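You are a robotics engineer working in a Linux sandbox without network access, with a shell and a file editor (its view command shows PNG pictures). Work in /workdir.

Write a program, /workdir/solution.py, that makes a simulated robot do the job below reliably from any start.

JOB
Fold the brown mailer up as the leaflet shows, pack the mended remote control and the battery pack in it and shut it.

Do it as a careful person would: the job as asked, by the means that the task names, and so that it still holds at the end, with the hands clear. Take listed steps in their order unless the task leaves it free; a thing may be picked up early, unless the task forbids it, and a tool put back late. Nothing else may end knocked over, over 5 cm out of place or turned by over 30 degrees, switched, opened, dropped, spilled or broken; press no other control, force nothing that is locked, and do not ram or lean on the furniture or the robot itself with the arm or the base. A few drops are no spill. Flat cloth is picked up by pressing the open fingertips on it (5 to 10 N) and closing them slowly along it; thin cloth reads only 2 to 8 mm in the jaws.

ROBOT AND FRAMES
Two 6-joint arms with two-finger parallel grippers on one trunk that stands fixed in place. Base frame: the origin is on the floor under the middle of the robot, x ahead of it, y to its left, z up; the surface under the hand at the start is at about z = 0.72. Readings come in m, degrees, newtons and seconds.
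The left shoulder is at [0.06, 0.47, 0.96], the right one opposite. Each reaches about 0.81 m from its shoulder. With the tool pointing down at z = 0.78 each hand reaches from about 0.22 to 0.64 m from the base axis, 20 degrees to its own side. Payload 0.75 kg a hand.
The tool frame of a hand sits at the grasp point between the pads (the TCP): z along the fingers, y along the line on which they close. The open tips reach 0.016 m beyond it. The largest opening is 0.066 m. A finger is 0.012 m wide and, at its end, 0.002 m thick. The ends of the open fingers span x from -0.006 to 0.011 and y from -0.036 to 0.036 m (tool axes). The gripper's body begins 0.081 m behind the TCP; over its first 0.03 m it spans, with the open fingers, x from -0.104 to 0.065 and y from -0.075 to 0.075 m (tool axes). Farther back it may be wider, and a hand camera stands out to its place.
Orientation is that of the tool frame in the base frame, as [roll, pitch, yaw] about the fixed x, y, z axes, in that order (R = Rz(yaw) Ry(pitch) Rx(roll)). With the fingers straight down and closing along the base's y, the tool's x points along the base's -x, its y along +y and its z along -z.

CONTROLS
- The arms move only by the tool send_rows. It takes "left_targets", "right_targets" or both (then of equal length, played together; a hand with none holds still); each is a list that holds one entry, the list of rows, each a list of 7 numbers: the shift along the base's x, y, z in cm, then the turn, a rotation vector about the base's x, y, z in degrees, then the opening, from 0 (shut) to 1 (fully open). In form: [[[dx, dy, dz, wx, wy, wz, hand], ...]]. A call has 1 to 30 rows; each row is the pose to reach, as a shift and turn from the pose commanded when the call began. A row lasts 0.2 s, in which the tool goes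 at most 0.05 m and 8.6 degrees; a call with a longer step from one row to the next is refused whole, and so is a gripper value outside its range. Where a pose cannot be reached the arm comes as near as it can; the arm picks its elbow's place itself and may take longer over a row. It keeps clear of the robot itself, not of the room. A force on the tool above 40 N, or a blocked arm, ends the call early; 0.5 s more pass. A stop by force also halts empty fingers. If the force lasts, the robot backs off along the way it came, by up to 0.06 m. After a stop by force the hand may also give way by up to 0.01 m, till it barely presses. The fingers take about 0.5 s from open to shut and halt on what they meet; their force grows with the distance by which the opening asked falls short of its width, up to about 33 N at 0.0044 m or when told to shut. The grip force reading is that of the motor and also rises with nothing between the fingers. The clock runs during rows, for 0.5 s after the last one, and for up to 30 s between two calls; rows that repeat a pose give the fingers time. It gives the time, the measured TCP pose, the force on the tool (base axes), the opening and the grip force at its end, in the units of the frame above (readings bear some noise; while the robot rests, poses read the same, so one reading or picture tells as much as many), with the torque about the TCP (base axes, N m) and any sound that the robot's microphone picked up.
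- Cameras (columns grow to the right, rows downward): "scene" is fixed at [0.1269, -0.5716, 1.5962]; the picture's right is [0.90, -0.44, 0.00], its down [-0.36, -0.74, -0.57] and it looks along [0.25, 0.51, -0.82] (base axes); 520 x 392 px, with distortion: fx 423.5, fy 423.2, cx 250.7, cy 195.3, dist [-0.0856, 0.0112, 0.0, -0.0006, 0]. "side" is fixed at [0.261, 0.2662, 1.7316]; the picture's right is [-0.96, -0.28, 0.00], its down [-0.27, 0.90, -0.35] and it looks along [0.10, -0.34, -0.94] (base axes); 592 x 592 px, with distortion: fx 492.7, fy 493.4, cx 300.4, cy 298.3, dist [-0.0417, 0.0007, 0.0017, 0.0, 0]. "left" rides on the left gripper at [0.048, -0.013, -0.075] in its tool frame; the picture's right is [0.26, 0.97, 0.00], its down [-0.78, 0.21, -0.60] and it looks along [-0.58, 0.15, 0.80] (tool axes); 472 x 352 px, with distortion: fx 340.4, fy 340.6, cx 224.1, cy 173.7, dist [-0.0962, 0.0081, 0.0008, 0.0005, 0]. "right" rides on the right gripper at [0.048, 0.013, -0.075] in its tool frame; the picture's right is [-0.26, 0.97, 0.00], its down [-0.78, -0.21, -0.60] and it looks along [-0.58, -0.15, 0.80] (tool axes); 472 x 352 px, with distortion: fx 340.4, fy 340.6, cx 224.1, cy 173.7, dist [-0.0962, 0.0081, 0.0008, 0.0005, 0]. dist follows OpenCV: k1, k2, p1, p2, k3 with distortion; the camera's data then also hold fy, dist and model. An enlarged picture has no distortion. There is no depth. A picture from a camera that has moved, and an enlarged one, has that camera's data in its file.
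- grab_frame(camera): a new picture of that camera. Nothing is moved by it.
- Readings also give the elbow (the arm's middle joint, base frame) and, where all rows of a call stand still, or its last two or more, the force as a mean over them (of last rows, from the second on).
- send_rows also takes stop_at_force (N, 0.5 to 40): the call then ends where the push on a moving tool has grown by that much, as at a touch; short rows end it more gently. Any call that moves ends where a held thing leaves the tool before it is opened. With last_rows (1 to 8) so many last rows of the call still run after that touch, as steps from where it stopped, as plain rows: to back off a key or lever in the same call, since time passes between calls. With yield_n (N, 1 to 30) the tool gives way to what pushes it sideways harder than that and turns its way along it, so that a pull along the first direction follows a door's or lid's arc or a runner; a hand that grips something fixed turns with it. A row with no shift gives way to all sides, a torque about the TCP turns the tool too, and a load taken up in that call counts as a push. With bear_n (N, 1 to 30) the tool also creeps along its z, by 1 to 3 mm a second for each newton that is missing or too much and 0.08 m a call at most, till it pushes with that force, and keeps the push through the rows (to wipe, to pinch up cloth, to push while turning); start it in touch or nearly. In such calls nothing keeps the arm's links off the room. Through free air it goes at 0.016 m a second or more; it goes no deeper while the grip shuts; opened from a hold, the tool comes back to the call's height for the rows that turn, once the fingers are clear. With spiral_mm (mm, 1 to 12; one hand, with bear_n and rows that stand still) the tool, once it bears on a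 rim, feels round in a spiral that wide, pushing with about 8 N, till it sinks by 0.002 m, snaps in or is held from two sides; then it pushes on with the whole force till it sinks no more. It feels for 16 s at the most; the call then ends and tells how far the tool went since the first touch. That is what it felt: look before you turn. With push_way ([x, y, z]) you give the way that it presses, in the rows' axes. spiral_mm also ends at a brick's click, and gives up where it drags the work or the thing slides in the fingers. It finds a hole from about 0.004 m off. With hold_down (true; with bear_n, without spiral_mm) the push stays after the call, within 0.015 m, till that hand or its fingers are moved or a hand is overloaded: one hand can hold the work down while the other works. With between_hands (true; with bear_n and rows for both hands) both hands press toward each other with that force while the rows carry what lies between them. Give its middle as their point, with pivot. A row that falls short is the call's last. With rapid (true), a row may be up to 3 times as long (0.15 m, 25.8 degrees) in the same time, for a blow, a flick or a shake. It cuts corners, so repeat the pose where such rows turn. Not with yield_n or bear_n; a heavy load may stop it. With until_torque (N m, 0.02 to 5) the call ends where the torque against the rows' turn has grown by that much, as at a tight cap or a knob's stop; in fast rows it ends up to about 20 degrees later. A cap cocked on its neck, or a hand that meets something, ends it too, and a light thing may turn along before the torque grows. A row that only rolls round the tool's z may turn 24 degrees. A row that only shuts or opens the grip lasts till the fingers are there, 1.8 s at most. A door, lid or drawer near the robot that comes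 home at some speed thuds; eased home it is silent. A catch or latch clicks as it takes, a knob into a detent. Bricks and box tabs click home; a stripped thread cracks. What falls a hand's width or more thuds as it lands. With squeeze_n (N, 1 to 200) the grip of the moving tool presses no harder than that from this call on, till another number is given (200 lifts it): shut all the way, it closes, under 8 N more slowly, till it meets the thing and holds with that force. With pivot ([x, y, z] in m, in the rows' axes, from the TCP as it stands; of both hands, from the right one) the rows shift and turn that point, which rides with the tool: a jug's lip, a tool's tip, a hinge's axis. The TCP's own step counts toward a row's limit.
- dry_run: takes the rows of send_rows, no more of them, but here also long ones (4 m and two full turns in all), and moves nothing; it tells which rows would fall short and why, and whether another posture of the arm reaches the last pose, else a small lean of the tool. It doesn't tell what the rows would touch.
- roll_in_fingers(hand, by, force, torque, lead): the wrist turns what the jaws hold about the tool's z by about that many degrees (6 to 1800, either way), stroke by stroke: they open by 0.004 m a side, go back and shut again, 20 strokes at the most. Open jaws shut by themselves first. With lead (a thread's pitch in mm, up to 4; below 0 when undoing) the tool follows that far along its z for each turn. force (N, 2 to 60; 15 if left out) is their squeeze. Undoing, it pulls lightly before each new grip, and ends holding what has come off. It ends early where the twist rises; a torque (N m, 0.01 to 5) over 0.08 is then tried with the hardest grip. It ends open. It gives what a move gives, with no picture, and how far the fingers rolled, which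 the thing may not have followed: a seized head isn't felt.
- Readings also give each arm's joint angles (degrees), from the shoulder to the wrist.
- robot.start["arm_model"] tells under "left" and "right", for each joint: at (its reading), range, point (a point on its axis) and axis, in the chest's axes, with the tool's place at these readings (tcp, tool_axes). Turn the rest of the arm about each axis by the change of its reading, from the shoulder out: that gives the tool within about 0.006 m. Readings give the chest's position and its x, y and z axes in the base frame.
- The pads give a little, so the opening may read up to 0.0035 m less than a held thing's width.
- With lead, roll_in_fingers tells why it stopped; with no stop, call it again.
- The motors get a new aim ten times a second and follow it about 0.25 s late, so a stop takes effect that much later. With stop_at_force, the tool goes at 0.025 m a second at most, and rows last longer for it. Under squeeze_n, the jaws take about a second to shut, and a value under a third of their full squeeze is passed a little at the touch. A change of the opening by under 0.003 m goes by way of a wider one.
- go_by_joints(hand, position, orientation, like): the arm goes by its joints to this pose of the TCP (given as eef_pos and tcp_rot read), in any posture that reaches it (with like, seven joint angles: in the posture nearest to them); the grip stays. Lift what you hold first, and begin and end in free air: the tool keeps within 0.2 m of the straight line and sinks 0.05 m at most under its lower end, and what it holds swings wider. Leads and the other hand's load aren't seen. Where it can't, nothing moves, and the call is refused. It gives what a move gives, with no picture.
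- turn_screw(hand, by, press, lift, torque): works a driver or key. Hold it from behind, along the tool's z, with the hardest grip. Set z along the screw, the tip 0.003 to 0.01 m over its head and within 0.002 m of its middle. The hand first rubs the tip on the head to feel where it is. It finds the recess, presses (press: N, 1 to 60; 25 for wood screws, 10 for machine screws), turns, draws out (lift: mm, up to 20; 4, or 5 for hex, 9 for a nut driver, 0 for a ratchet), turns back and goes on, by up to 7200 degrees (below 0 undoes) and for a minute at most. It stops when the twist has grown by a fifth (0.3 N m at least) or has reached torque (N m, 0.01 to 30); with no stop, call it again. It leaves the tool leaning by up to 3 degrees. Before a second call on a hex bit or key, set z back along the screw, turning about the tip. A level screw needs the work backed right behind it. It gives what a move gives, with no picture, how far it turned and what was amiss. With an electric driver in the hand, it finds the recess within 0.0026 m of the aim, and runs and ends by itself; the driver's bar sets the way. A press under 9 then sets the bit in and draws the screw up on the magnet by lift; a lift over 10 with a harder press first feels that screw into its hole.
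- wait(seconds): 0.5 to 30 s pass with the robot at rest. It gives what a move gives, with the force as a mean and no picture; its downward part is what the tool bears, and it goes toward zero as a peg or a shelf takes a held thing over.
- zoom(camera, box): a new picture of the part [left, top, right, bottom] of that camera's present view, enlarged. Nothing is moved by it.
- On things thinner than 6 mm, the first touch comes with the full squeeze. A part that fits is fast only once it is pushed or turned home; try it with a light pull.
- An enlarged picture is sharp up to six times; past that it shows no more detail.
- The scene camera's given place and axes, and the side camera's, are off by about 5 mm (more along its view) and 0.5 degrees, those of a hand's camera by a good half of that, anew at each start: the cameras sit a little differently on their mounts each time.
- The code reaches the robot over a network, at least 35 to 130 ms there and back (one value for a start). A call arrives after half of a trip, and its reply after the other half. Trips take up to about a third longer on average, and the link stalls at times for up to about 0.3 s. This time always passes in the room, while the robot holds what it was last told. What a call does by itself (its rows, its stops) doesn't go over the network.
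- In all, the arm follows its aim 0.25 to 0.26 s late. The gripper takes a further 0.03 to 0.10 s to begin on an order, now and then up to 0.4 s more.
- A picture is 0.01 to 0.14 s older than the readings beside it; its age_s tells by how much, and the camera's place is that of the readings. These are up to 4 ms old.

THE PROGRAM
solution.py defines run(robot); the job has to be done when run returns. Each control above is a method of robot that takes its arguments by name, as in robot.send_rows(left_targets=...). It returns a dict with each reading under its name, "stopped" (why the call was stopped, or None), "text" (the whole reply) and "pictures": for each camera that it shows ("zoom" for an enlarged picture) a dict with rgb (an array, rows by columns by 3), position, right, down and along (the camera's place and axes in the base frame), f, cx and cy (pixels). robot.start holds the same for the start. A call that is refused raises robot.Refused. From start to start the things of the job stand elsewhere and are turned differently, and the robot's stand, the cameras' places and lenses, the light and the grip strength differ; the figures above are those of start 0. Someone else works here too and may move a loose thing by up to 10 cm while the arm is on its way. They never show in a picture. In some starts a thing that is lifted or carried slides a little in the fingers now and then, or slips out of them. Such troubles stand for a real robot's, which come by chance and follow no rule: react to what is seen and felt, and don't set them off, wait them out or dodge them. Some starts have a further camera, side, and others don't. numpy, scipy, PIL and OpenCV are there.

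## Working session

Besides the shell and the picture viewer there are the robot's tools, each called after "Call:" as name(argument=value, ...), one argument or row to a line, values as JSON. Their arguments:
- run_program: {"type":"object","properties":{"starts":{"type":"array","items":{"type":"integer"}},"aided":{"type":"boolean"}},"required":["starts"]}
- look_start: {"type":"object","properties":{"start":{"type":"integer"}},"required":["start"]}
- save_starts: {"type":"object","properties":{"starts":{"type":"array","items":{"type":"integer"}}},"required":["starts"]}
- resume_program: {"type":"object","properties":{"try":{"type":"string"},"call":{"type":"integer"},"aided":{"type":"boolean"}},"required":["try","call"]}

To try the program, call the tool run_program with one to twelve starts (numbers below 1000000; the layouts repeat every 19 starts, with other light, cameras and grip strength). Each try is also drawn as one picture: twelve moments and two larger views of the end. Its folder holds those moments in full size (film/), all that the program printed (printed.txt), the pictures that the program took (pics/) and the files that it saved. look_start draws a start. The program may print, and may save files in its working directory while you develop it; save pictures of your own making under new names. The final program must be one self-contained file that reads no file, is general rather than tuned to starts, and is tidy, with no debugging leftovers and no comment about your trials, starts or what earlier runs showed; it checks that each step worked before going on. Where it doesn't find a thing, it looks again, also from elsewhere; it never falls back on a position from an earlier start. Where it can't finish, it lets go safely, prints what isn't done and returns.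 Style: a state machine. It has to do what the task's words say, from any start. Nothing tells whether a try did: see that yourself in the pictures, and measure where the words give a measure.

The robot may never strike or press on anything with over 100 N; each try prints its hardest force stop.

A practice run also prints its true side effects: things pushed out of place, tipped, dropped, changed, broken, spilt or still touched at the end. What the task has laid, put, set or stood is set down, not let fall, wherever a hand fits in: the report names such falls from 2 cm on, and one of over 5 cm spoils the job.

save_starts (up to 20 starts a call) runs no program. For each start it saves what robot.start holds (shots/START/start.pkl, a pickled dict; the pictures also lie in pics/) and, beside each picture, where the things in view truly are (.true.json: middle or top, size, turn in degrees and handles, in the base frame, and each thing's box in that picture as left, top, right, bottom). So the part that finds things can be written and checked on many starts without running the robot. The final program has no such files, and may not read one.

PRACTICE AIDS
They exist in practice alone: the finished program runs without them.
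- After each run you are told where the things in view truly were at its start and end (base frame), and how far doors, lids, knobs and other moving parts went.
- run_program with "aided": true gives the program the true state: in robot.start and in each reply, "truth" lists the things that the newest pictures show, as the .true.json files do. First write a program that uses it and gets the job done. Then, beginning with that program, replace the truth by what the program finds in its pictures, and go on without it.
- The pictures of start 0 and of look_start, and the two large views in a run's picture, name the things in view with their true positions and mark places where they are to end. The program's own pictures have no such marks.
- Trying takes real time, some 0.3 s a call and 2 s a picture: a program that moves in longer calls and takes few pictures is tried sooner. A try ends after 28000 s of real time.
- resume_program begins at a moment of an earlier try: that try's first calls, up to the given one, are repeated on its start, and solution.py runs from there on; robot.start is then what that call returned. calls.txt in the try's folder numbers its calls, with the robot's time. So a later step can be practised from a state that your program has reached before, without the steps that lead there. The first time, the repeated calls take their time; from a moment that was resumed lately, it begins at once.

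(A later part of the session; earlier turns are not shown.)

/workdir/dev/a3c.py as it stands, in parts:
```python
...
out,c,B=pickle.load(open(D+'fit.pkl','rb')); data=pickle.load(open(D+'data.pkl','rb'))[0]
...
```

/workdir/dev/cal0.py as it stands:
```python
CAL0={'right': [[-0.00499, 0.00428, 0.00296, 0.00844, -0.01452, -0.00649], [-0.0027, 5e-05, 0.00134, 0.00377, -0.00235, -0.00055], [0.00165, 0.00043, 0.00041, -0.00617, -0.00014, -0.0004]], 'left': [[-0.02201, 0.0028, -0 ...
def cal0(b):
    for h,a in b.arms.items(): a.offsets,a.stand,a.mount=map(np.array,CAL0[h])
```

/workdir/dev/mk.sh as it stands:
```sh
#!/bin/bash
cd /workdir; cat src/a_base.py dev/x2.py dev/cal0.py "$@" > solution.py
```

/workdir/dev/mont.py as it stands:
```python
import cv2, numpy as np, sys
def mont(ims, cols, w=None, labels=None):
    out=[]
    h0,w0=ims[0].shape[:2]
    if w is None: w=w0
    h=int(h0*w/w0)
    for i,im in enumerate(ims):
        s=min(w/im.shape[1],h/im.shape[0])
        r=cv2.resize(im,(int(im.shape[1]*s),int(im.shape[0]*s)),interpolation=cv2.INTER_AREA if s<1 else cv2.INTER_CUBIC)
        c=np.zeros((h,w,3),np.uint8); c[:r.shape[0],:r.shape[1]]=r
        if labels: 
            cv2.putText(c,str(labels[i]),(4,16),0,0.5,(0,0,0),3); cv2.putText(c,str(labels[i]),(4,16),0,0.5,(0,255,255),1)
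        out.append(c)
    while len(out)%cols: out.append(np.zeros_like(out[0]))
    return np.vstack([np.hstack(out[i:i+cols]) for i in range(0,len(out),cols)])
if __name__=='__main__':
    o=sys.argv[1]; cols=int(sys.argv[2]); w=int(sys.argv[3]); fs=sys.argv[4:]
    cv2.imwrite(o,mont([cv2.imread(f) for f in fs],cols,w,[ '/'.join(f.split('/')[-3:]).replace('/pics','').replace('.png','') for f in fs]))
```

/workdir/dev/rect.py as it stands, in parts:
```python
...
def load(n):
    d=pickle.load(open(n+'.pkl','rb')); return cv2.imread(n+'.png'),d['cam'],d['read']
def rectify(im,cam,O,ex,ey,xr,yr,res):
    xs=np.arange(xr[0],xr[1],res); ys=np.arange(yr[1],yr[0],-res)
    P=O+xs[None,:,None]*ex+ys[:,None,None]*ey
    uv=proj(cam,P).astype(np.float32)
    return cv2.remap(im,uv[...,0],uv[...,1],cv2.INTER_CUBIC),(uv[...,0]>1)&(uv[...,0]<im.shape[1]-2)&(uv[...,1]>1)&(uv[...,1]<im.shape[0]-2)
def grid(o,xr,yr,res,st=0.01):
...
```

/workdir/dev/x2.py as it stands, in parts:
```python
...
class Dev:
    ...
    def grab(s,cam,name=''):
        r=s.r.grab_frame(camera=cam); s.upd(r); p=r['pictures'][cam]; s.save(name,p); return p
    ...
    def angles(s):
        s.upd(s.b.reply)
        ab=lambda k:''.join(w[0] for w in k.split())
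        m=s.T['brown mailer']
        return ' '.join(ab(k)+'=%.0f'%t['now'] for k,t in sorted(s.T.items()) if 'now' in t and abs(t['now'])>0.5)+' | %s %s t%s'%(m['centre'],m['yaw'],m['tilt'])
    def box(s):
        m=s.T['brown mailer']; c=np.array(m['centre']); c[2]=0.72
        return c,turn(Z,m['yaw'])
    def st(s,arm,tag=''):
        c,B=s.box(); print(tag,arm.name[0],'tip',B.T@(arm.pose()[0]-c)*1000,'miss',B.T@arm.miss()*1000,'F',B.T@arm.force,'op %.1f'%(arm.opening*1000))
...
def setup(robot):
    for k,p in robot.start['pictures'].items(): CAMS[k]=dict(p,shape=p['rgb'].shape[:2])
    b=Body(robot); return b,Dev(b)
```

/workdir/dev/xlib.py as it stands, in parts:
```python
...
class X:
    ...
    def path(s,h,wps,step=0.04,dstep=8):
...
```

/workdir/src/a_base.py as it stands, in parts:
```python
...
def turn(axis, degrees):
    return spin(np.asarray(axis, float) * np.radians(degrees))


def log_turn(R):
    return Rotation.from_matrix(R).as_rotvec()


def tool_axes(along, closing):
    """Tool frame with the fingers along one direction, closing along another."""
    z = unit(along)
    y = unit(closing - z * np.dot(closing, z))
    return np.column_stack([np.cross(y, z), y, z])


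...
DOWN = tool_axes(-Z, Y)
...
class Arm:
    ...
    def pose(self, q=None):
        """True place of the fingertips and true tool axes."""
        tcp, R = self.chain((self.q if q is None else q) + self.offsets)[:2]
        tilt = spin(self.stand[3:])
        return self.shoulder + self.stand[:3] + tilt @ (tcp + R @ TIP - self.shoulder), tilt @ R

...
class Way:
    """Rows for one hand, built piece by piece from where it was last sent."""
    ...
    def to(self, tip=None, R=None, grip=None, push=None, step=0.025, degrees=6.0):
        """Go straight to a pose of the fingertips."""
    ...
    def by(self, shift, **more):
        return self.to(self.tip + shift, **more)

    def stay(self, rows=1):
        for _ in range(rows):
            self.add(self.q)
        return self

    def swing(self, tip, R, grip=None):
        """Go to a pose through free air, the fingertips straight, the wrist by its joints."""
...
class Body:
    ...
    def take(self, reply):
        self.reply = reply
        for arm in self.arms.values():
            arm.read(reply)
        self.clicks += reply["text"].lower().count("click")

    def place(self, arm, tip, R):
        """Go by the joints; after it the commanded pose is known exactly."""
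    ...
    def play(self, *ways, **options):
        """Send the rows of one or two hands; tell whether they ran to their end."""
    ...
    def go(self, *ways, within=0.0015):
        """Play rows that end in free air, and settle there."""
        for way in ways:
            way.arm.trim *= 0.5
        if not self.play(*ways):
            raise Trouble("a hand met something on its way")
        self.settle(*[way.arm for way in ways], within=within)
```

Call:
run_program(
  starts=[0],
  aided=true,
)

```text
start 0: the program ran to its end; ended at 78 s after 51 calls; force stops 0; side effects: post box is still touched; post box back is still touched; picture: runs/009_start0/film.png
truly, at the start (base frame, m): brown mailer middle [0.339, 0.045, 0.721], turned -97.0 degrees; mended remote control middle [0.27, -0.321, 0.728], turned -86.0 degrees; brown mailer inside top [0.343, 0.044, 0.723], turned -97.0 degrees; battery pack middle [0.475, -0.362, 0.728], turned -88.0 degrees; brown mailer back wall middle [0.428, 0.034, 0.721], turned to -0.0 degrees (shut 90.0, open 0.0); brown mailer front wall middle [0.25, 0.055, 0.721], turned to 0.0 degrees (shut 90.0, open 0.0); brown mailer left outer wall middle [0.354, 0.173, 0.721], turned to -0.0 degrees (shut 90.0, open 0.0); brown mailer right outer wall middle [0.324, -0.083, 0.721], turned to -0.0 degrees (shut 90.0, open 0.0); brown mailer left back ear middle [0.441, 0.155, 0.721], turned to 0.0 degrees (shut 90.0, open 0.0); brown mailer right back ear middle [0.412, -0.086, 0.721], turned to 0.0 degrees (shut 90.0, open 0.0); brown mailer left front ear middle [0.265, 0.175, 0.721], turned to -0.0 degrees (shut 90.0, open 0.0); brown mailer left wall top middle [0.358, 0.206, 0.721], turned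 to 0.0 degrees (shut 90.0, open 0.0); brown mailer right front ear middle [0.237, -0.065, 0.721], turned to -0.0 degrees (shut 90.0, open 0.0); brown mailer lid middle [0.515, 0.024, 0.721], turned to -0.0 degrees (shut 90.0, open 0.0); brown mailer right wall top middle [0.32, -0.117, 0.721], turned to 0.0 degrees (shut 90.0, open 0.0); brown mailer right inner wall middle [0.316, -0.15, 0.721], turned to 0.0 degrees (shut 90.0, open 0.0)
truly, at the end (base frame, m): brown mailer middle [0.345, 0.045, 0.721], turned -95.0 degrees; mended remote control middle [0.27, -0.321, 0.728], turned -86.0 degrees; brown mailer inside top [0.349, 0.045, 0.723], turned -95.0 degrees; battery pack middle [0.475, -0.362, 0.728], turned -88.0 degrees; brown mailer right back ear middle [0.425, -0.063, 0.747], turned to 74.3 degrees (shut 90.0, open 0.0); brown mailer back wall middle [0.434, 0.038, 0.721], turned to 0.0 degrees (shut 90.0, open 0.0); brown mailer left back ear middle [0.443, 0.159, 0.722], turned to 0.1 degrees (shut 90.0, open 0.0); brown mailer right wall top middle [0.332, -0.117, 0.722], turned to -0.0 degrees (shut 90.0, open 0.0); brown mailer right outer wall middle [0.335, -0.083, 0.722], turned to 0.1 degrees (shut 90.0, open 0.0); brown mailer right inner wall middle [0.329, -0.15, 0.722], turned to -0.0 degrees (shut 90.0, open 0.0); brown mailer left outer wall middle [0.355, 0.174, 0.722], turned to 0.5 degrees (shut 90.0, open 0.0); brown mailer right lid wing middle [0.514, -0.078, 0.722], turned to 0.0 degrees (shut 90.0, open 0.0); brown mailer lid middle [0.522, 0.031, 0.722], turned to -0.0 degrees (shut 90.0, open 0.0); brown mailer left wall top middle [0.358, 0.208, 0.722], turned to -0.0 degrees (shut 90.0, open 0.0); brown mailer left lid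 wing middle [0.532, 0.14, 0.722], turned to 0.0 degrees (shut 90.0, open 0.0); brown mailer front wall middle [0.256, 0.052, 0.722], turned to 0.1 degrees (shut 90.0, open 0.0)
truly, parts that move: brown mailer back wall turns from 90 (shut) to 0 (open) degrees: -0 at the start, -0 to -0 on the way, 0 at the end; brown mailer front wall turns from 90 (shut) to 0 (open) degrees: 0 at the start, 0 to 0.1 on the way, 0.1 at the end; brown mailer left outer wall turns from 90 (shut) to 0 (open) degrees: -0 at the start, -0 to 0.7 on the way, 0.5 at the end; brown mailer right outer wall turns from 90 (shut) to 0 (open) degrees: -0 at the start, -0 to 0.2 on the way, 0.1 at the end; brown mailer left back ear turns from 90 (shut) to 0 (open) degrees: 0 at the start, 0 to 0.1 on the way, 0.1 at the end; brown mailer right back ear turns from 90 (shut) to 0 (open) degrees: 0 at the start, 0 to 144.8 on the way, 74.3 at the end; brown mailer left front ear turns from 90 (shut) to 0 (open) degrees: -0 at the start, -0 to -0 on the way, -0 at the end; brown mailer left wall top turns from 90 (shut) to 0 (open) degrees: 0 at the start, 0 to 0 on the way, -0 at the end
press l tip [-40.   59.7   4.4] miss [ 0.  -0.3  1.4] F [-3.  -6.1 20.7] op 66.1
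 r tip [127.9  84.7  23.6] miss [-0.8  0.7 -0.1] F [-0.3 -1.6  3. ] op 66.2
low [-25.3   0.   21.2]
0 r tip [124.9  85.8  23.2] miss [0.9 1.8 0.5] F [ 8.3 -3.1  6.6] op 66.2
5 r tip [124.2  85.6  25.2] miss [ 1.2  2.8 -2.2] F [ 1.7  3.4 -4. ] op 66.2
rbe=2 | [0.34, 0.044, 0.721] -97.0 t0
10 r tip [118.3  75.9  30.7] miss [-4.1 -7.  -1.5] F [-0.6  0.6 -2.4] op 66.2
rbe=1 | [0.34, 0.044, 0.721] -97.0 t0
20 r tip [116.7  77.9  40. ] miss [-3.2 -5.  -1.3] F [ 0.8  0.7 -3.1] op 66.2
rbe=1 | [0.34, 0.044, 0.721] -97.0 t0
30 r tip [113.3  78.3  48.3] miss [-2.6 -4.6 -1.6] F [ 1.1 -0.6 -2.7] op 66.2
rbe=1 | [0.34, 0.044, 0.721] -97.0 t0
45 r tip [106.7  78.   56.4] miss [-0.5 -4.8 -4.7] F [ 0.7 -0.6 -2.6] op 66.2
rbe=1 | [0.34, 0.044, 0.721] -97.0 t0
60 r tip [96.7 77.6 64.6] miss [ 0.7 -5.2 -5.1] F [-0.2 -0.3 -2.7] op 66.2
rbe=1 | [0.34, 0.044, 0.721] -97.0 t0
rbe=1 | [0.34, 0.044, 0.721] -97.0 t0
released rbe=1 | [0.34, 0.044, 0.721] -97.0 t0
rbe=1 | [0.34, 0.044, 0.721] -97.0 t0
5 s rbe=1 | [0.34, 0.044, 0.721] -97.0 t0
90 r tip [59.  74.1 71.4] miss [-12.1  -8.7   4.8] F [ 2.9 -2.6  1.1] op 66.2
90 low=1 rbe=31 | [0.345, 0.046, 0.721] -95.0 t0
released rbe=23 | [0.345, 0.046, 0.721] -95.0 t0
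rbe=23 | [0.345, 0.046, 0.721] -95.0 t0
5 s rbe=23 | [0.345, 0.046, 0.721] -95.0 t0
120 r tip [56.6 79.5 60.8] miss [ 2.4  3.2 -1.1] F [ 3.2 -2.   2.3] op 66.2
120 rbe=111 | [0.345, 0.046, 0.721] -95.0 t0
released rbe=56 | [0.345, 0.046, 0.721] -95.0 t0
rbe=56 | [0.345, 0.046, 0.721] -95.0 t0
5 s rbe=56 | [0.345, 0.046, 0.721] -95.0 t0
145 r tip [40.2 75.  45.8] miss [ 0.8 -1.9 -4. ] F [ 5.  -3.1  2.1] op 66.2
145 rbe=144 | [0.345, 0.045, 0.721] -95.0 t0
released rbe=74 | [0.345, 0.045, 0.721] -95.0 t0
rbe=74 | [0.345, 0.045, 0.721] -95.0 t0
5 s rbe=74 | [0.345, 0.045, 0.721] -95.0 t0
```

```bash
cd /workdir
cat > dev/e8.py <<'E'
def run(robot):
    b,d=setup(robot); cal0(b); L,Rr=b.left,b.right; c,B=d.box()
    W=lambda x,y,z: c+B@np.array([x,y,z])/1000
    b.place(L,[0.35,0.25,0.92],DOWN); b.place(Rr,[0.35,-0.3,0.92],DOWN)
    def hand(a,half=0.033):
        R=B@turn(Y,-a)@tool_axes(-Z,-X); return R,-R@[0,half,0]
    R,o=hand(-2)
    b.go(Way(Rr).swing(W(87,84,15)+o,R),within=0.0007)
    b.play(Way(Rr).to(W(87,84,3)+o,step=0.004).to(push=-8*Z)); d.st(Rr,'press'); print(np.degrees(B.T@log_turn(Rr.pose()[1]@R.T))); d.grab('right')
    b.play(Way(Rr).to(grip=0).stay(2),squeeze_n=4); d.st(Rr,'squeeze'); print(b.reply['right_gripper_force'],d.angles()); d.grab('right')
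    half=Rr.opening/2
    for a in (3,8,15,30):
        R,o=hand(a,half); b.play(Way(Rr).to(W(87,84,3)+o,R,degrees=2)); d.st(Rr,a); print(b.reply['right_gripper_force'],d.angles())
    d.grab('right')
    b.play(Way(Rr).to(grip=1),squeeze_n=200); b.play(Way(Rr).by(0.05*Z,push=0*Z)); print(d.angles())
    d.grab('side'); c,B=d.box()
    RL=B@turn(Y,-25)@tool_axes(-Z,-Y)
    RR=B@turn(Y,40)@tool_axes(-Z,-X); low=RR@[0,0.033,0]
    b.go(Way(L).swing(W(-40,60,20),RL),Way(Rr).swing(W(165,84,40)+low,RR))
    b.play(Way(L).to(W(-40,60,3),step=0.008).to(push=-10*Z))
    def arc(a,r=54.3): a=np.radians(a); return W(95+r*np.cos(a),84,1.5+r*np.sin(a))+low
    b.go(Way(Rr).to(W(165,84,5)+low).to(W(138,84,5)+low,step=0.008)); d.grab('right')
    for top,hold in ((80,0),(80,0),(80,0),(80,25),(165,0)):
        w=Way(Rr)
        for a in range(20,top+1,10): w.to(arc(a,44))
        b.play(w); s=d.angles()
        if hold: b.take(robot.wait(seconds=hold))
        w=Way(Rr)
        for a in range(top-10,15,-10): w.to(arc(a,44))
        b.play(w); print(top,hold,s,'->',d.angles())
E
dev/mk.sh dev/e8.py
```

```text
(no output)
```

Call:
run_program(
  starts=[0],
  aided=true,
)

```text
start 0: the program crashed; ended at 19 s after 13 calls; force stops 0; side effects: post box back is still touched; post box right back ear is still touched; picture: runs/010_start0/film.png
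truly, at the start (base frame, m): brown mailer middle [0.339, 0.045, 0.721], turned -97.0 degrees; mended remote control middle [0.27, -0.321, 0.728], turned -86.0 degrees; brown mailer inside top [0.343, 0.044, 0.723], turned -97.0 degrees; battery pack middle [0.475, -0.362, 0.728], turned -88.0 degrees; brown mailer back wall middle [0.428, 0.034, 0.721], turned to -0.0 degrees (shut 90.0, open 0.0); brown mailer front wall middle [0.25, 0.055, 0.721], turned to 0.0 degrees (shut 90.0, open 0.0); brown mailer left outer wall middle [0.354, 0.173, 0.721], turned to -0.0 degrees (shut 90.0, open 0.0); brown mailer right outer wall middle [0.324, -0.083, 0.721], turned to -0.0 degrees (shut 90.0, open 0.0); brown mailer left back ear middle [0.441, 0.155, 0.721], turned to 0.0 degrees (shut 90.0, open 0.0); brown mailer right back ear middle [0.412, -0.086, 0.721], turned to 0.0 degrees (shut 90.0, open 0.0); brown mailer left front ear middle [0.265, 0.175, 0.721], turned to -0.0 degrees (shut 90.0, open 0.0); brown mailer left wall top middle [0.358, 0.206, 0.721], turned to 0.0 degrees (shut 90.0, open 0.0); brown mailer right front ear middle [0.237, -0.065, 0.721], turned to -0.0 degrees (shut 90.0, open 0.0); brown mailer lid middle [0.515, 0.024, 0.721], turned to -0.0 degrees (shut 90.0, open 0.0); brown mailer right wall top middle [0.32, -0.117, 0.721], turned to 0.0 degrees (shut 90.0, open 0.0); brown mailer right inner wall middle [0.316, -0.15, 0.721], turned to 0.0 degrees (shut 90.0, open 0.0)
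truly, at the end (base frame, m): brown mailer middle [0.339, 0.044, 0.722], turned -97.0 degrees; mended remote control middle [0.27, -0.321, 0.728], turned -86.0 degrees; brown mailer inside top [0.343, 0.044, 0.723], turned -97.0 degrees; battery pack middle [0.475, -0.362, 0.728], turned -88.0 degrees; brown mailer right back ear middle [0.412, -0.085, 0.73], turned to 19.9 degrees (shut 90.0, open 0.0); brown mailer right outer wall middle [0.324, -0.084, 0.722], turned to 0.0 degrees (shut 90.0, open 0.0); brown mailer right lid wing middle [0.503, -0.086, 0.722], turned to 0.0 degrees (shut 90.0, open 0.0); brown mailer right wall top middle [0.32, -0.118, 0.722], turned to -0.0 degrees (shut 90.0, open 0.0); brown mailer back wall middle [0.428, 0.034, 0.721], turned to -0.0 degrees (shut 90.0, open 0.0); brown mailer right inner wall middle [0.316, -0.151, 0.722], turned to -0.0 degrees (shut 90.0, open 0.0); brown mailer lid middle [0.515, 0.023, 0.721], turned to 0.0 degrees (shut 90.0, open 0.0); brown mailer right front ear middle [0.237, -0.066, 0.722], turned to 0.0 degrees (shut 90.0, open 0.0); brown mailer left inner wall middle [0.362, 0.239, 0.722], turned to -0.0 degrees (shut 90.0, open 0.0); brown mailer tuck flap middle [0.599, 0.013, 0.722], turned to -0.0 degrees (shut 90.0, open 0.0); brown mailer left wall top middle [0.358, 0.206, 0.722], turned to -0.0 degrees (shut 90.0, open 0.0); brown mailer front wall middle [0.25, 0.055, 0.722], turned to -0.0 degrees (shut 90.0, open 0.0)
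truly, parts that move: brown mailer back wall turns from 90 (shut) to 0 (open) degrees: -0 at the start, -0 to -0 on the way, -0 at the end; brown mailer front wall turns from 90 (shut) to 0 (open) degrees: 0 at the start, 0 to 0 on the way, -0 at the end; brown mailer left outer wall turns from 90 (shut) to 0 (open) degrees: -0 at the start, -0 to -0 on the way, -0 at the end; brown mailer right outer wall turns from 90 (shut) to 0 (open) degrees: -0 at the start, -0 to -0 on the way, 0 at the end; brown mailer left back ear turns from 90 (shut) to 0 (open) degrees: 0 at the start, 0 to 0 on the way, 0 at the end; brown mailer right back ear turns from 90 (shut) to 0 (open) degrees: 0 at the start, 0 to 19.9 on the way, 19.9 at the end; brown mailer left front ear turns from 90 (shut) to 0 (open) degrees: -0 at the start, -0 to -0 on the way, -0 at the end; brown mailer left wall top turns from 90 (shut) to 0 (open) degrees: 0 at the start, 0 to 0 on the way, -0 at the end
press r tip [120.2  84.9   2.2] miss [0.2 0.9 0.3] F [ 2.9 -1.1  8.7] op 66.1
[ 0.   0.3 -0.4]
squeeze r tip [119.   84.9   2. ] miss [-1.   0.9  0.1] F [ 2.8 -0.9  9.1] op 61.8
6.5  | [0.339, 0.044, 0.722] -97.0 t0
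3 r tip [118.1  84.9   4.7] miss [1.3 1.  0.1] F [ 4.  -2.7  8.5] op 61.6
5.1 rbe=6 | [0.339, 0.044, 0.722] -97.0 t0
8 r tip [117.6  84.7   7.5] miss [1.  0.9 0.2] F [ 4.9 -2.6 10.6] op 61.2
4.8 rbe=12 | [0.339, 0.044, 0.722] -97.0 t0
15 r tip [116.6  84.5  11.3] miss [0.7 0.6 0.3] F [ 5.5 -3.5 10.1] op 60.8
2.4 rbe=20 | [0.339, 0.044, 0.722] -97.0 t0
Traceback (most recent call last):
  File "solution.py", line 370, in run
    R,o=hand(a,half); b.play(Way(Rr).to(W(87,84,3)+o,R,degrees=2)); d.st(Rr,a); print(b.reply['right_gripper_force'],d.angles())
                             ~~~~~~~~~~^^^^^^^^^^^^^^^^^^^^^^^^^^
  File "solution.py", line 213, in to
    self.add(self.arm.joints_for(self.tip + (tip - self.tip) * s, spin(about * s) @ self.R))
    ~~~~~~~~^^^^^^^^^^^^^^^^^^^^^^^^^^^^^^^^^^^^^^^^^^^^^^^^^^^^^^^^^^^^^^^^^^^^^^^^^^^^^^^^
  File "solution.py", line 199, in add
    raise Trouble("the %s arm cannot reach there" % self.arm.name)
<run_path>.Trouble: the right arm cannot reach there
```

```bash
cd /workdir; sed -i 's/for a in (3,8,15,30):/for a in (10,20):/' dev/e8.py; dev/mk.sh dev/e8.py
```

```text
(no output)
```

Call:
run_program(
  starts=[0],
  aided=true,
)

```text
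start 0: the program ran to its end; ended at 80 s after 34 calls; force stops 0; side effects: post box is still touched; post box back is still touched; picture: runs/011_start0/film.png
truly, at the start (base frame, m): brown mailer middle [0.339, 0.045, 0.721], turned -97.0 degrees; mended remote control middle [0.27, -0.321, 0.728], turned -86.0 degrees; brown mailer inside top [0.343, 0.044, 0.723], turned -97.0 degrees; battery pack middle [0.475, -0.362, 0.728], turned -88.0 degrees; brown mailer back wall middle [0.428, 0.034, 0.721], turned to -0.0 degrees (shut 90.0, open 0.0); brown mailer front wall middle [0.25, 0.055, 0.721], turned to 0.0 degrees (shut 90.0, open 0.0); brown mailer left outer wall middle [0.354, 0.173, 0.721], turned to -0.0 degrees (shut 90.0, open 0.0); brown mailer right outer wall middle [0.324, -0.083, 0.721], turned to -0.0 degrees (shut 90.0, open 0.0); brown mailer left back ear middle [0.441, 0.155, 0.721], turned to 0.0 degrees (shut 90.0, open 0.0); brown mailer right back ear middle [0.412, -0.086, 0.721], turned to 0.0 degrees (shut 90.0, open 0.0); brown mailer left front ear middle [0.265, 0.175, 0.721], turned to -0.0 degrees (shut 90.0, open 0.0); brown mailer left wall top middle [0.358, 0.206, 0.721], turned to 0.0 degrees (shut 90.0, open 0.0); brown mailer right front ear middle [0.237, -0.065, 0.721], turned to -0.0 degrees (shut 90.0, open 0.0); brown mailer lid middle [0.515, 0.024, 0.721], turned to -0.0 degrees (shut 90.0, open 0.0); brown mailer right wall top middle [0.32, -0.117, 0.721], turned to 0.0 degrees (shut 90.0, open 0.0); brown mailer right inner wall middle [0.316, -0.15, 0.721], turned to 0.0 degrees (shut 90.0, open 0.0)
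truly, at the end (base frame, m): brown mailer middle [0.343, 0.051, 0.721], turned -97.0 degrees; mended remote control middle [0.27, -0.321, 0.728], turned -86.0 degrees; brown mailer inside top [0.347, 0.051, 0.723], turned -97.0 degrees; battery pack middle [0.475, -0.362, 0.728], turned -88.0 degrees; brown mailer right back ear middle [0.416, -0.079, 0.722], turned to 0.1 degrees (shut 90.0, open 0.0); brown mailer back wall middle [0.432, 0.041, 0.721], turned to 0.0 degrees (shut 90.0, open 0.0); brown mailer left back ear middle [0.445, 0.161, 0.722], turned to 0.1 degrees (shut 90.0, open 0.0); brown mailer right outer wall middle [0.328, -0.077, 0.722], turned to 0.0 degrees (shut 90.0, open 0.0); brown mailer left outer wall middle [0.358, 0.18, 0.722], turned to 0.1 degrees (shut 90.0, open 0.0); brown mailer right wall top middle [0.324, -0.11, 0.722], turned to -0.0 degrees (shut 90.0, open 0.0); brown mailer right lid wing middle [0.507, -0.079, 0.722], turned to 0.2 degrees (shut 90.0, open 0.0); brown mailer right inner wall middle [0.32, -0.143, 0.722], turned to -0.0 degrees (shut 90.0, open 0.0); brown mailer left wall top middle [0.362, 0.213, 0.722], turned to -0.0 degrees (shut 90.0, open 0.0); brown mailer lid middle [0.519, 0.03, 0.721], turned to -0.0 degrees (shut 90.0, open 0.0); brown mailer left lid wing middle [0.533, 0.139, 0.722], turned to 0.0 degrees (shut 90.0, open 0.0); brown mailer front wall middle [0.255, 0.062, 0.722], turned to 0.0 degrees (shut 90.0, open 0.0)
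truly, parts that move: brown mailer back wall turns from 90 (shut) to 0 (open) degrees: -0 at the start, -0 to -0 on the way, 0 at the end; brown mailer front wall turns from 90 (shut) to 0 (open) degrees: 0 at the start, 0 to 0 on the way, 0 at the end; brown mailer left outer wall turns from 90 (shut) to 0 (open) degrees: -0 at the start, -0 to 0.1 on the way, 0.1 at the end; brown mailer right outer wall turns from 90 (shut) to 0 (open) degrees: -0 at the start, -0 to 0.1 on the way, 0 at the end; brown mailer left back ear turns from 90 (shut) to 0 (open) degrees: 0 at the start, 0 to 0.1 on the way, 0.1 at the end; brown mailer right back ear turns from 90 (shut) to 0 (open) degrees: 0 at the start, 0 to 0.1 on the way, 0.1 at the end; brown mailer left front ear turns from 90 (shut) to 0 (open) degrees: -0 at the start, -0 to -0 on the way, -0 at the end; brown mailer left wall top turns from 90 (shut) to 0 (open) degrees: 0 at the start, 0 to 0 on the way, -0 at the end
press r tip [121.4  83.6   2.2] miss [ 1.4 -0.4  0.4] F [ 1.4 -1.1  9.9] op 65.6
[-0.2 -0.1 -0.4]
squeeze r tip [119.8  83.6   2.2] miss [-0.1 -0.4  0.3] F [-0.2 -1.3 10.3] op 60.9
3.2  | [0.339, 0.044, 0.722] -97.0 t0
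10 r tip [117.   83.1   7.7] miss [ 1.  -0.8 -0.6] F [ 1.7 -1.5  6.6] op 46.0
0.6  | [0.338, 0.041, 0.722] -97.0 t0
20 r tip [112.8  81.7   7.2] miss [ 1.2 -2.8 -6.3] F [ 3.2 -1.1  3.4] op 16.8
0.5  | [0.336, 0.033, 0.721] -97.0 t0
 | [0.342, 0.053, 0.722] -97.0 t0
80 0  | [0.343, 0.052, 0.721] -97.0 t0 ->  | [0.343, 0.052, 0.721] -97.0 t0
80 0  | [0.343, 0.052, 0.721] -97.0 t0 ->  | [0.343, 0.052, 0.721] -97.0 t0
80 0  | [0.343, 0.052, 0.721] -97.0 t0 ->  | [0.343, 0.052, 0.721] -97.0 t0
80 25  | [0.343, 0.052, 0.721] -97.0 t0 ->  | [0.343, 0.051, 0.721] -97.0 t0
165 0  | [0.343, 0.051, 0.721] -97.0 t0 ->  | [0.343, 0.051, 0.721] -97.0 t0
```

```bash
cd /workdir; cat > dev/e8.py <<'E'
def run(robot):
    b,d=setup(robot); cal0(b); L,Rr=b.left,b.right; c,B=d.box()
    W=lambda x,y,z: c+B@np.array([x,y,z])/1000
    b.place(L,[0.35,0.25,0.92],DOWN); b.place(Rr,[0.35,-0.3,0.92],DOWN)
    def lift(arm,edge,y,top,sq,press,a0):
        s=np.sign(edge)
        def hand(a,half=0.033):
            R=B@turn(Y,-a*s)@tool_axes(-Z,-X); return R,-s*R@[0,half,0]
        R,o=hand(a0); A=W(edge-s*62.5,y,3)
        b.go(Way(arm).swing(A+o+0.012*Z,R),within=0.0007)
        b.play(Way(arm).to(A+o,step=0.004).to(push=-press*Z)); d.st(arm,'press'); print(np.degrees(B.T@log_turn(arm.pose()[1]@R.T)))
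        b.play(Way(arm).to(grip=0).stay(2),squeeze_n=sq); d.st(arm,'squeeze'); print(b.reply[arm.name+'_gripper_force'],d.angles()); d.grab(arm.name)
        half=arm.opening/2
        for a in (8,top):
            R,o=hand(a,half); b.play(Way(arm).to(A+o,R,degrees=2)); d.st(arm,a); print(b.reply[arm.name+'_gripper_force'],d.angles())
        b.play(Way(arm).to(grip=1),squeeze_n=200); b.play(Way(arm).by(0.06*Z,push=0*Z)); print(d.angles())
    lift(Rr,149.3,84,20,8,14,-3)
    lift(Rr,224.5,0,30,8,14,-3)
    lift(L,-224.5,0,30,12,14,-3)
    d.grab('side'); c,B=d.box()
    RL=B@turn(Y,-25)@tool_axes(-Z,-Y)
    RR=B@turn(Y,40)@tool_axes(-Z,-X); low=RR@[0,0.033,0]
    b.go(Way(L).swing(W(-40,60,50),RL).to(W(-40,60,20)),Way(Rr).swing(W(165,84,60)+low,RR))
    b.play(Way(L).to(W(-40,60,3),step=0.008).to(push=-10*Z))
    def arc(a,r=54.3): a=np.radians(a); return W(95+r*np.cos(a),84,1.5+r*np.sin(a))+low
    b.go(Way(Rr).to(W(165,84,4)+low)); b.play(Way(Rr).to(W(138,84,4)+low,step=0.008)); d.grab('right')
    for top,hold in ((80,0),(80,0),(80,0),(80,25),(165,0)):
        w=Way(Rr)
        for a in range(20,top+1,10): w.to(arc(a,44))
        b.play(w); s=d.angles()
        if hold: b.take(robot.wait(seconds=hold))
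        w=Way(Rr)
        for a in range(top-10,15,-10): w.to(arc(a,44))
        b.play(w); print(top,hold,s,'->',d.angles())
E
dev/mk.sh dev/e8.py
```

```text
(no output)
```

Call:
run_program(
  starts=[0],
  aided=true,
)

```text
start 0: the program crashed; ended at 61 s after 37 calls; force stops 1, the hardest at 50 N; side effects: none; picture: runs/012_start0/film.png
truly, at the start (base frame, m): brown mailer middle [0.339, 0.045, 0.721], turned -97.0 degrees; mended remote control middle [0.27, -0.321, 0.728], turned -86.0 degrees; brown mailer inside top [0.343, 0.044, 0.723], turned -97.0 degrees; battery pack middle [0.475, -0.362, 0.728], turned -88.0 degrees; brown mailer back wall middle [0.428, 0.034, 0.721], turned to -0.0 degrees (shut 90.0, open 0.0); brown mailer front wall middle [0.25, 0.055, 0.721], turned to 0.0 degrees (shut 90.0, open 0.0); brown mailer left outer wall middle [0.354, 0.173, 0.721], turned to -0.0 degrees (shut 90.0, open 0.0); brown mailer right outer wall middle [0.324, -0.083, 0.721], turned to -0.0 degrees (shut 90.0, open 0.0); brown mailer left back ear middle [0.441, 0.155, 0.721], turned to 0.0 degrees (shut 90.0, open 0.0); brown mailer right back ear middle [0.412, -0.086, 0.721], turned to 0.0 degrees (shut 90.0, open 0.0); brown mailer left front ear middle [0.265, 0.175, 0.721], turned to -0.0 degrees (shut 90.0, open 0.0); brown mailer left wall top middle [0.358, 0.206, 0.721], turned to 0.0 degrees (shut 90.0, open 0.0); brown mailer right front ear middle [0.237, -0.065, 0.721], turned to -0.0 degrees (shut 90.0, open 0.0); brown mailer lid middle [0.515, 0.024, 0.721], turned to -0.0 degrees (shut 90.0, open 0.0); brown mailer right wall top middle [0.32, -0.117, 0.721], turned to 0.0 degrees (shut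 90.0, open 0.0); brown mailer right inner wall middle [0.316, -0.15, 0.721], turned to 0.0 degrees (shut 90.0, open 0.0)
truly, at the end (base frame, m): brown mailer middle [0.348, -0.008, 0.722], turned -96.0 degrees; mended remote control middle [0.27, -0.321, 0.728], turned -86.0 degrees; brown mailer inside top [0.352, -0.008, 0.723], turned -96.0 degrees; battery pack middle [0.475, -0.362, 0.728], turned -88.0 degrees; brown mailer right outer wall middle [0.334, -0.136, 0.722], turned to 0.1 degrees (shut 90.0, open 0.0); brown mailer left inner wall middle [0.368, 0.187, 0.722], turned to 0.2 degrees (shut 90.0, open 0.0); brown mailer right wall top middle [0.331, -0.17, 0.722], turned to -0.4 degrees (shut 90.0, open 0.0); brown mailer left wall top middle [0.365, 0.154, 0.722], turned to -0.1 degrees (shut 90.0, open 0.0); brown mailer right inner wall middle [0.327, -0.203, 0.722], turned to 0.5 degrees (shut 90.0, open 0.0); brown mailer right front ear middle [0.247, -0.119, 0.722], turned to 0.1 degrees (shut 90.0, open 0.0); brown mailer left outer wall middle [0.361, 0.12, 0.722], turned to 0.0 degrees (shut 90.0, open 0.0); brown mailer right back ear middle [0.423, -0.138, 0.724], turned to 5.9 degrees (shut 90.0, open 0.0); brown mailer left front ear middle [0.273, 0.122, 0.722], turned to 0.1 degrees (shut 90.0, open 0.0); brown mailer left back ear middle [0.448, 0.103, 0.722], turned to 0.1 degrees (shut 90.0, open 0.0); brown mailer front wall middle [0.259, 0.001, 0.722], turned to 0.1 degrees (shut 90.0, open 0.0); brown mailer back wall middle [0.437, -0.017, 0.722], turned to -0.0 degrees (shut 90.0, open 0.0)
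truly, parts that move: brown mailer back wall turns from 90 (shut) to 0 (open) degrees: -0 at the start, -0.1 to -0 on the way, -0 at the end; brown mailer front wall turns from 90 (shut) to 0 (open) degrees: 0 at the start, 0 to 0.2 on the way, 0.1 at the end; brown mailer left outer wall turns from 90 (shut) to 0 (open) degrees: -0 at the start, -0.1 to -0 on the way, 0 at the end; brown mailer right outer wall turns from 90 (shut) to 0 (open) degrees: -0 at the start, -0.1 to 0.1 on the way, 0.1 at the end; brown mailer left back ear turns from 90 (shut) to 0 (open) degrees: 0 at the start, 0 to 0.1 on the way, 0.1 at the end; brown mailer right back ear turns from 90 (shut) to 0 (open) degrees: 0 at the start, 0 to 24.1 on the way, 5.9 at the end; brown mailer left front ear turns from 90 (shut) to 0 (open) degrees: -0 at the start, -0 to 0.1 on the way, 0.1 at the end; brown mailer left wall top turns from 90 (shut) to 0 (open) degrees: 0 at the start, -0.3 to 0 on the way, -0.1 at the end
| [0.339, 0.043, 0.722] -97.0 t0
8 r tip [120.5  86.5   7.6] miss [7.5 2.7 0.6] F [ 9.9 -5.3 20. ] op 55.3
6.8 rbe=12 | [0.339, 0.043, 0.722] -97.0 t0
20 r tip [117.9  87.   13.2] miss [6.3 3.2 0.4] F [11.2 -4.5 21. ] op 54.8
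5.9 rbe=24 | [0.339, 0.044, 0.722] -97.0 t0
rbe=6 | [0.341, 0.049, 0.722] -97.0 t0
press r tip [198.1  -0.1   2.4] miss [-1.1  1.4  1.1] F [-0.5  1.9 14.4] op 66.2
[0.3 0.1 0.6]
squeeze r tip [201.6   0.2   2. ] miss [2.4 1.7 0.7] F [ 3.5  0.  17.1] op 59.3
4.9 rbe=6 | [0.34, 0.047, 0.722] -96.0 t0
8 r tip [192.2  -3.2   6.3] miss [-1.2  0.9 -0.8] F [-0.8 -0.2  9.6] op 39.0
0.7 rbe=6 | [0.34, 0.044, 0.722] -97.0 t0
30 r tip [189.7  -6.3   7. ] miss [  2.9  -5.2 -10.9] F [ 4.9 -2.1  1.4] op 0.1
10.2 rbe=6 | [0.334, 0.031, 0.721] -96.0 t0
rbe=6 riw=1 | [0.343, 0.05, 0.722] -97.0 t0
press l tip [-189.6   -1.6    4.4] miss [-0.1  1.8  3.1] F [ 0.3 -3.2 23.7] op 65.5
[ 0.4 -0.  -0.1]
squeeze l tip [-206.2    1.6    3.1] miss [-16.7   4.9   1.8] F [-11.9  -4.7  26.8] op 12.7
4.8 rbe=6 riw=1 | [0.346, 0.041, 0.722] -97.0 t0
8 l tip [-191.3   -4.1    3. ] miss [-19.9   3.3  -0.9] F [-10.3  -2.3  20.5] op 0.0
0.6 rbe=6 riw=1 | [0.344, 0.015, 0.722] -96.0 t0
30 l tip [-211.3   -2.6    3.1] miss [-14.5   2.6  -3.1] F [-9.4 -0.5 15.3] op 0.0
1.5 rbe=6 | [0.344, 0.01, 0.722] -96.0 t0
stopped: stopped in row 1 (left hand): the force on the tool passed its limit at 50 N (the readings are from after the stop); the commanded pose is now the measured one
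rbe=6 | [0.348, -0.008, 0.722] -96.0 t0
Traceback (most recent call last):
  File "solution.py", line 380, in run
    b.go(Way(L).swing(W(-40,60,50),RL).to(W(-40,60,20)),Way(Rr).swing(W(165,84,60)+low,RR))
    ~~~~^^^^^^^^^^^^^^^^^^^^^^^^^^^^^^^^^^^^^^^^^^^^^^^^^^^^^^^^^^^^^^^^^^^^^^^^^^^^^^^^^^^
  File "solution.py", line 315, in go
    if not self.play(*ways):
           ~~~~~~~~~^^^^^^^
  File "solution.py", line 289, in play
    self.take(self.robot.send_rows(**targets, **options))
              ~~~~~~~~~~~~~~~~~~~~^^^^^^^^^^^^^^^^^^^^^^
Refused: row 3 steps farther than a row can; nothing moved
```

```bash
cd /workdir; d=runs/012_start0; head -4 $d/printed.txt; python3 dev/mont.py view/a.png 3 472 runs/010_start0/v0[12]_.png runs/011_start0/v01_.png $d/v0[123]_.png
```

```text
press r tip [120.4  86.6   2.4] miss [0.7 2.6 1.1] F [-1.9  0.5 17.8] op 65.7
[ 0.1  0.4 -0.7]
squeeze r tip [123.6  86.6   2. ] miss [3.8 2.6 0.7] F [ 1.3 -1.  18.5] op 57.1
6.6  | [0.339, 0.043, 0.722] -97.0 t0
```

View /workdir/view/a.png

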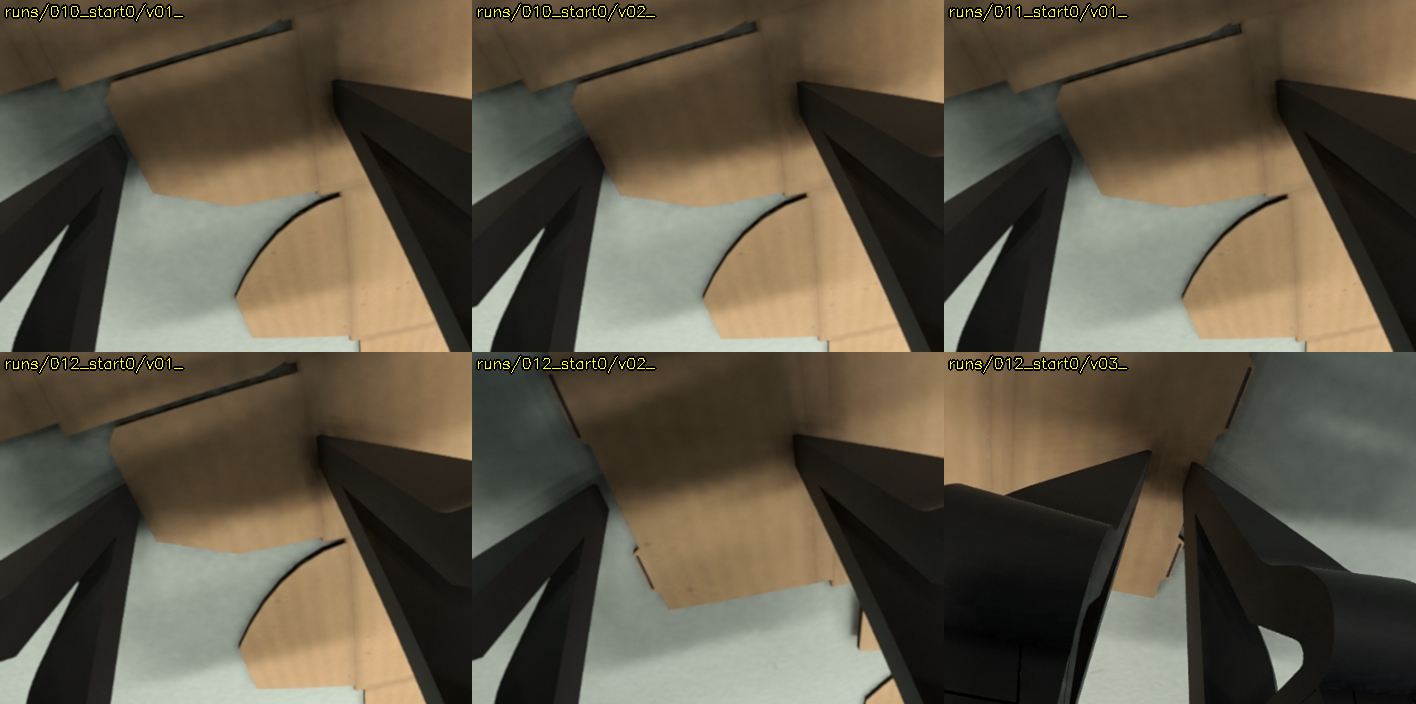

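```bash
cd /workdir
python3 - <<'E'
import sys; sys.path.insert(0,'dev')
from rect import *; from mont import mont
ims=[]
for i in (0,1,2,4,9,17):
    s=pickle.load(open(f'shots/{i}/start.pkl','rb')); xr=(-0.7,0.7); yr=(-0.05,0.95); o=None
    for cam in ('scene','side'):
        c=s['pictures'][cam]; r,m=rectify(c['rgb'][...,::-1].copy(),c,np.array([0,0,0.72]),np.array([0,-1.,0]),np.array([1.,0,0]),xr,yr,0.0022); r=r*m[...,None]
        o=r if o is None else np.where((r.sum(2)>o.sum(2)*0.6)[...,None],r,o)
    ims.append(grid(o.astype(np.uint8),xr,yr,0.0022,0.05))
cv2.imwrite('view/a.png',mont(ims,3,None,[0,1,2,4,9,17]))
E
```

```text
(no output)
```

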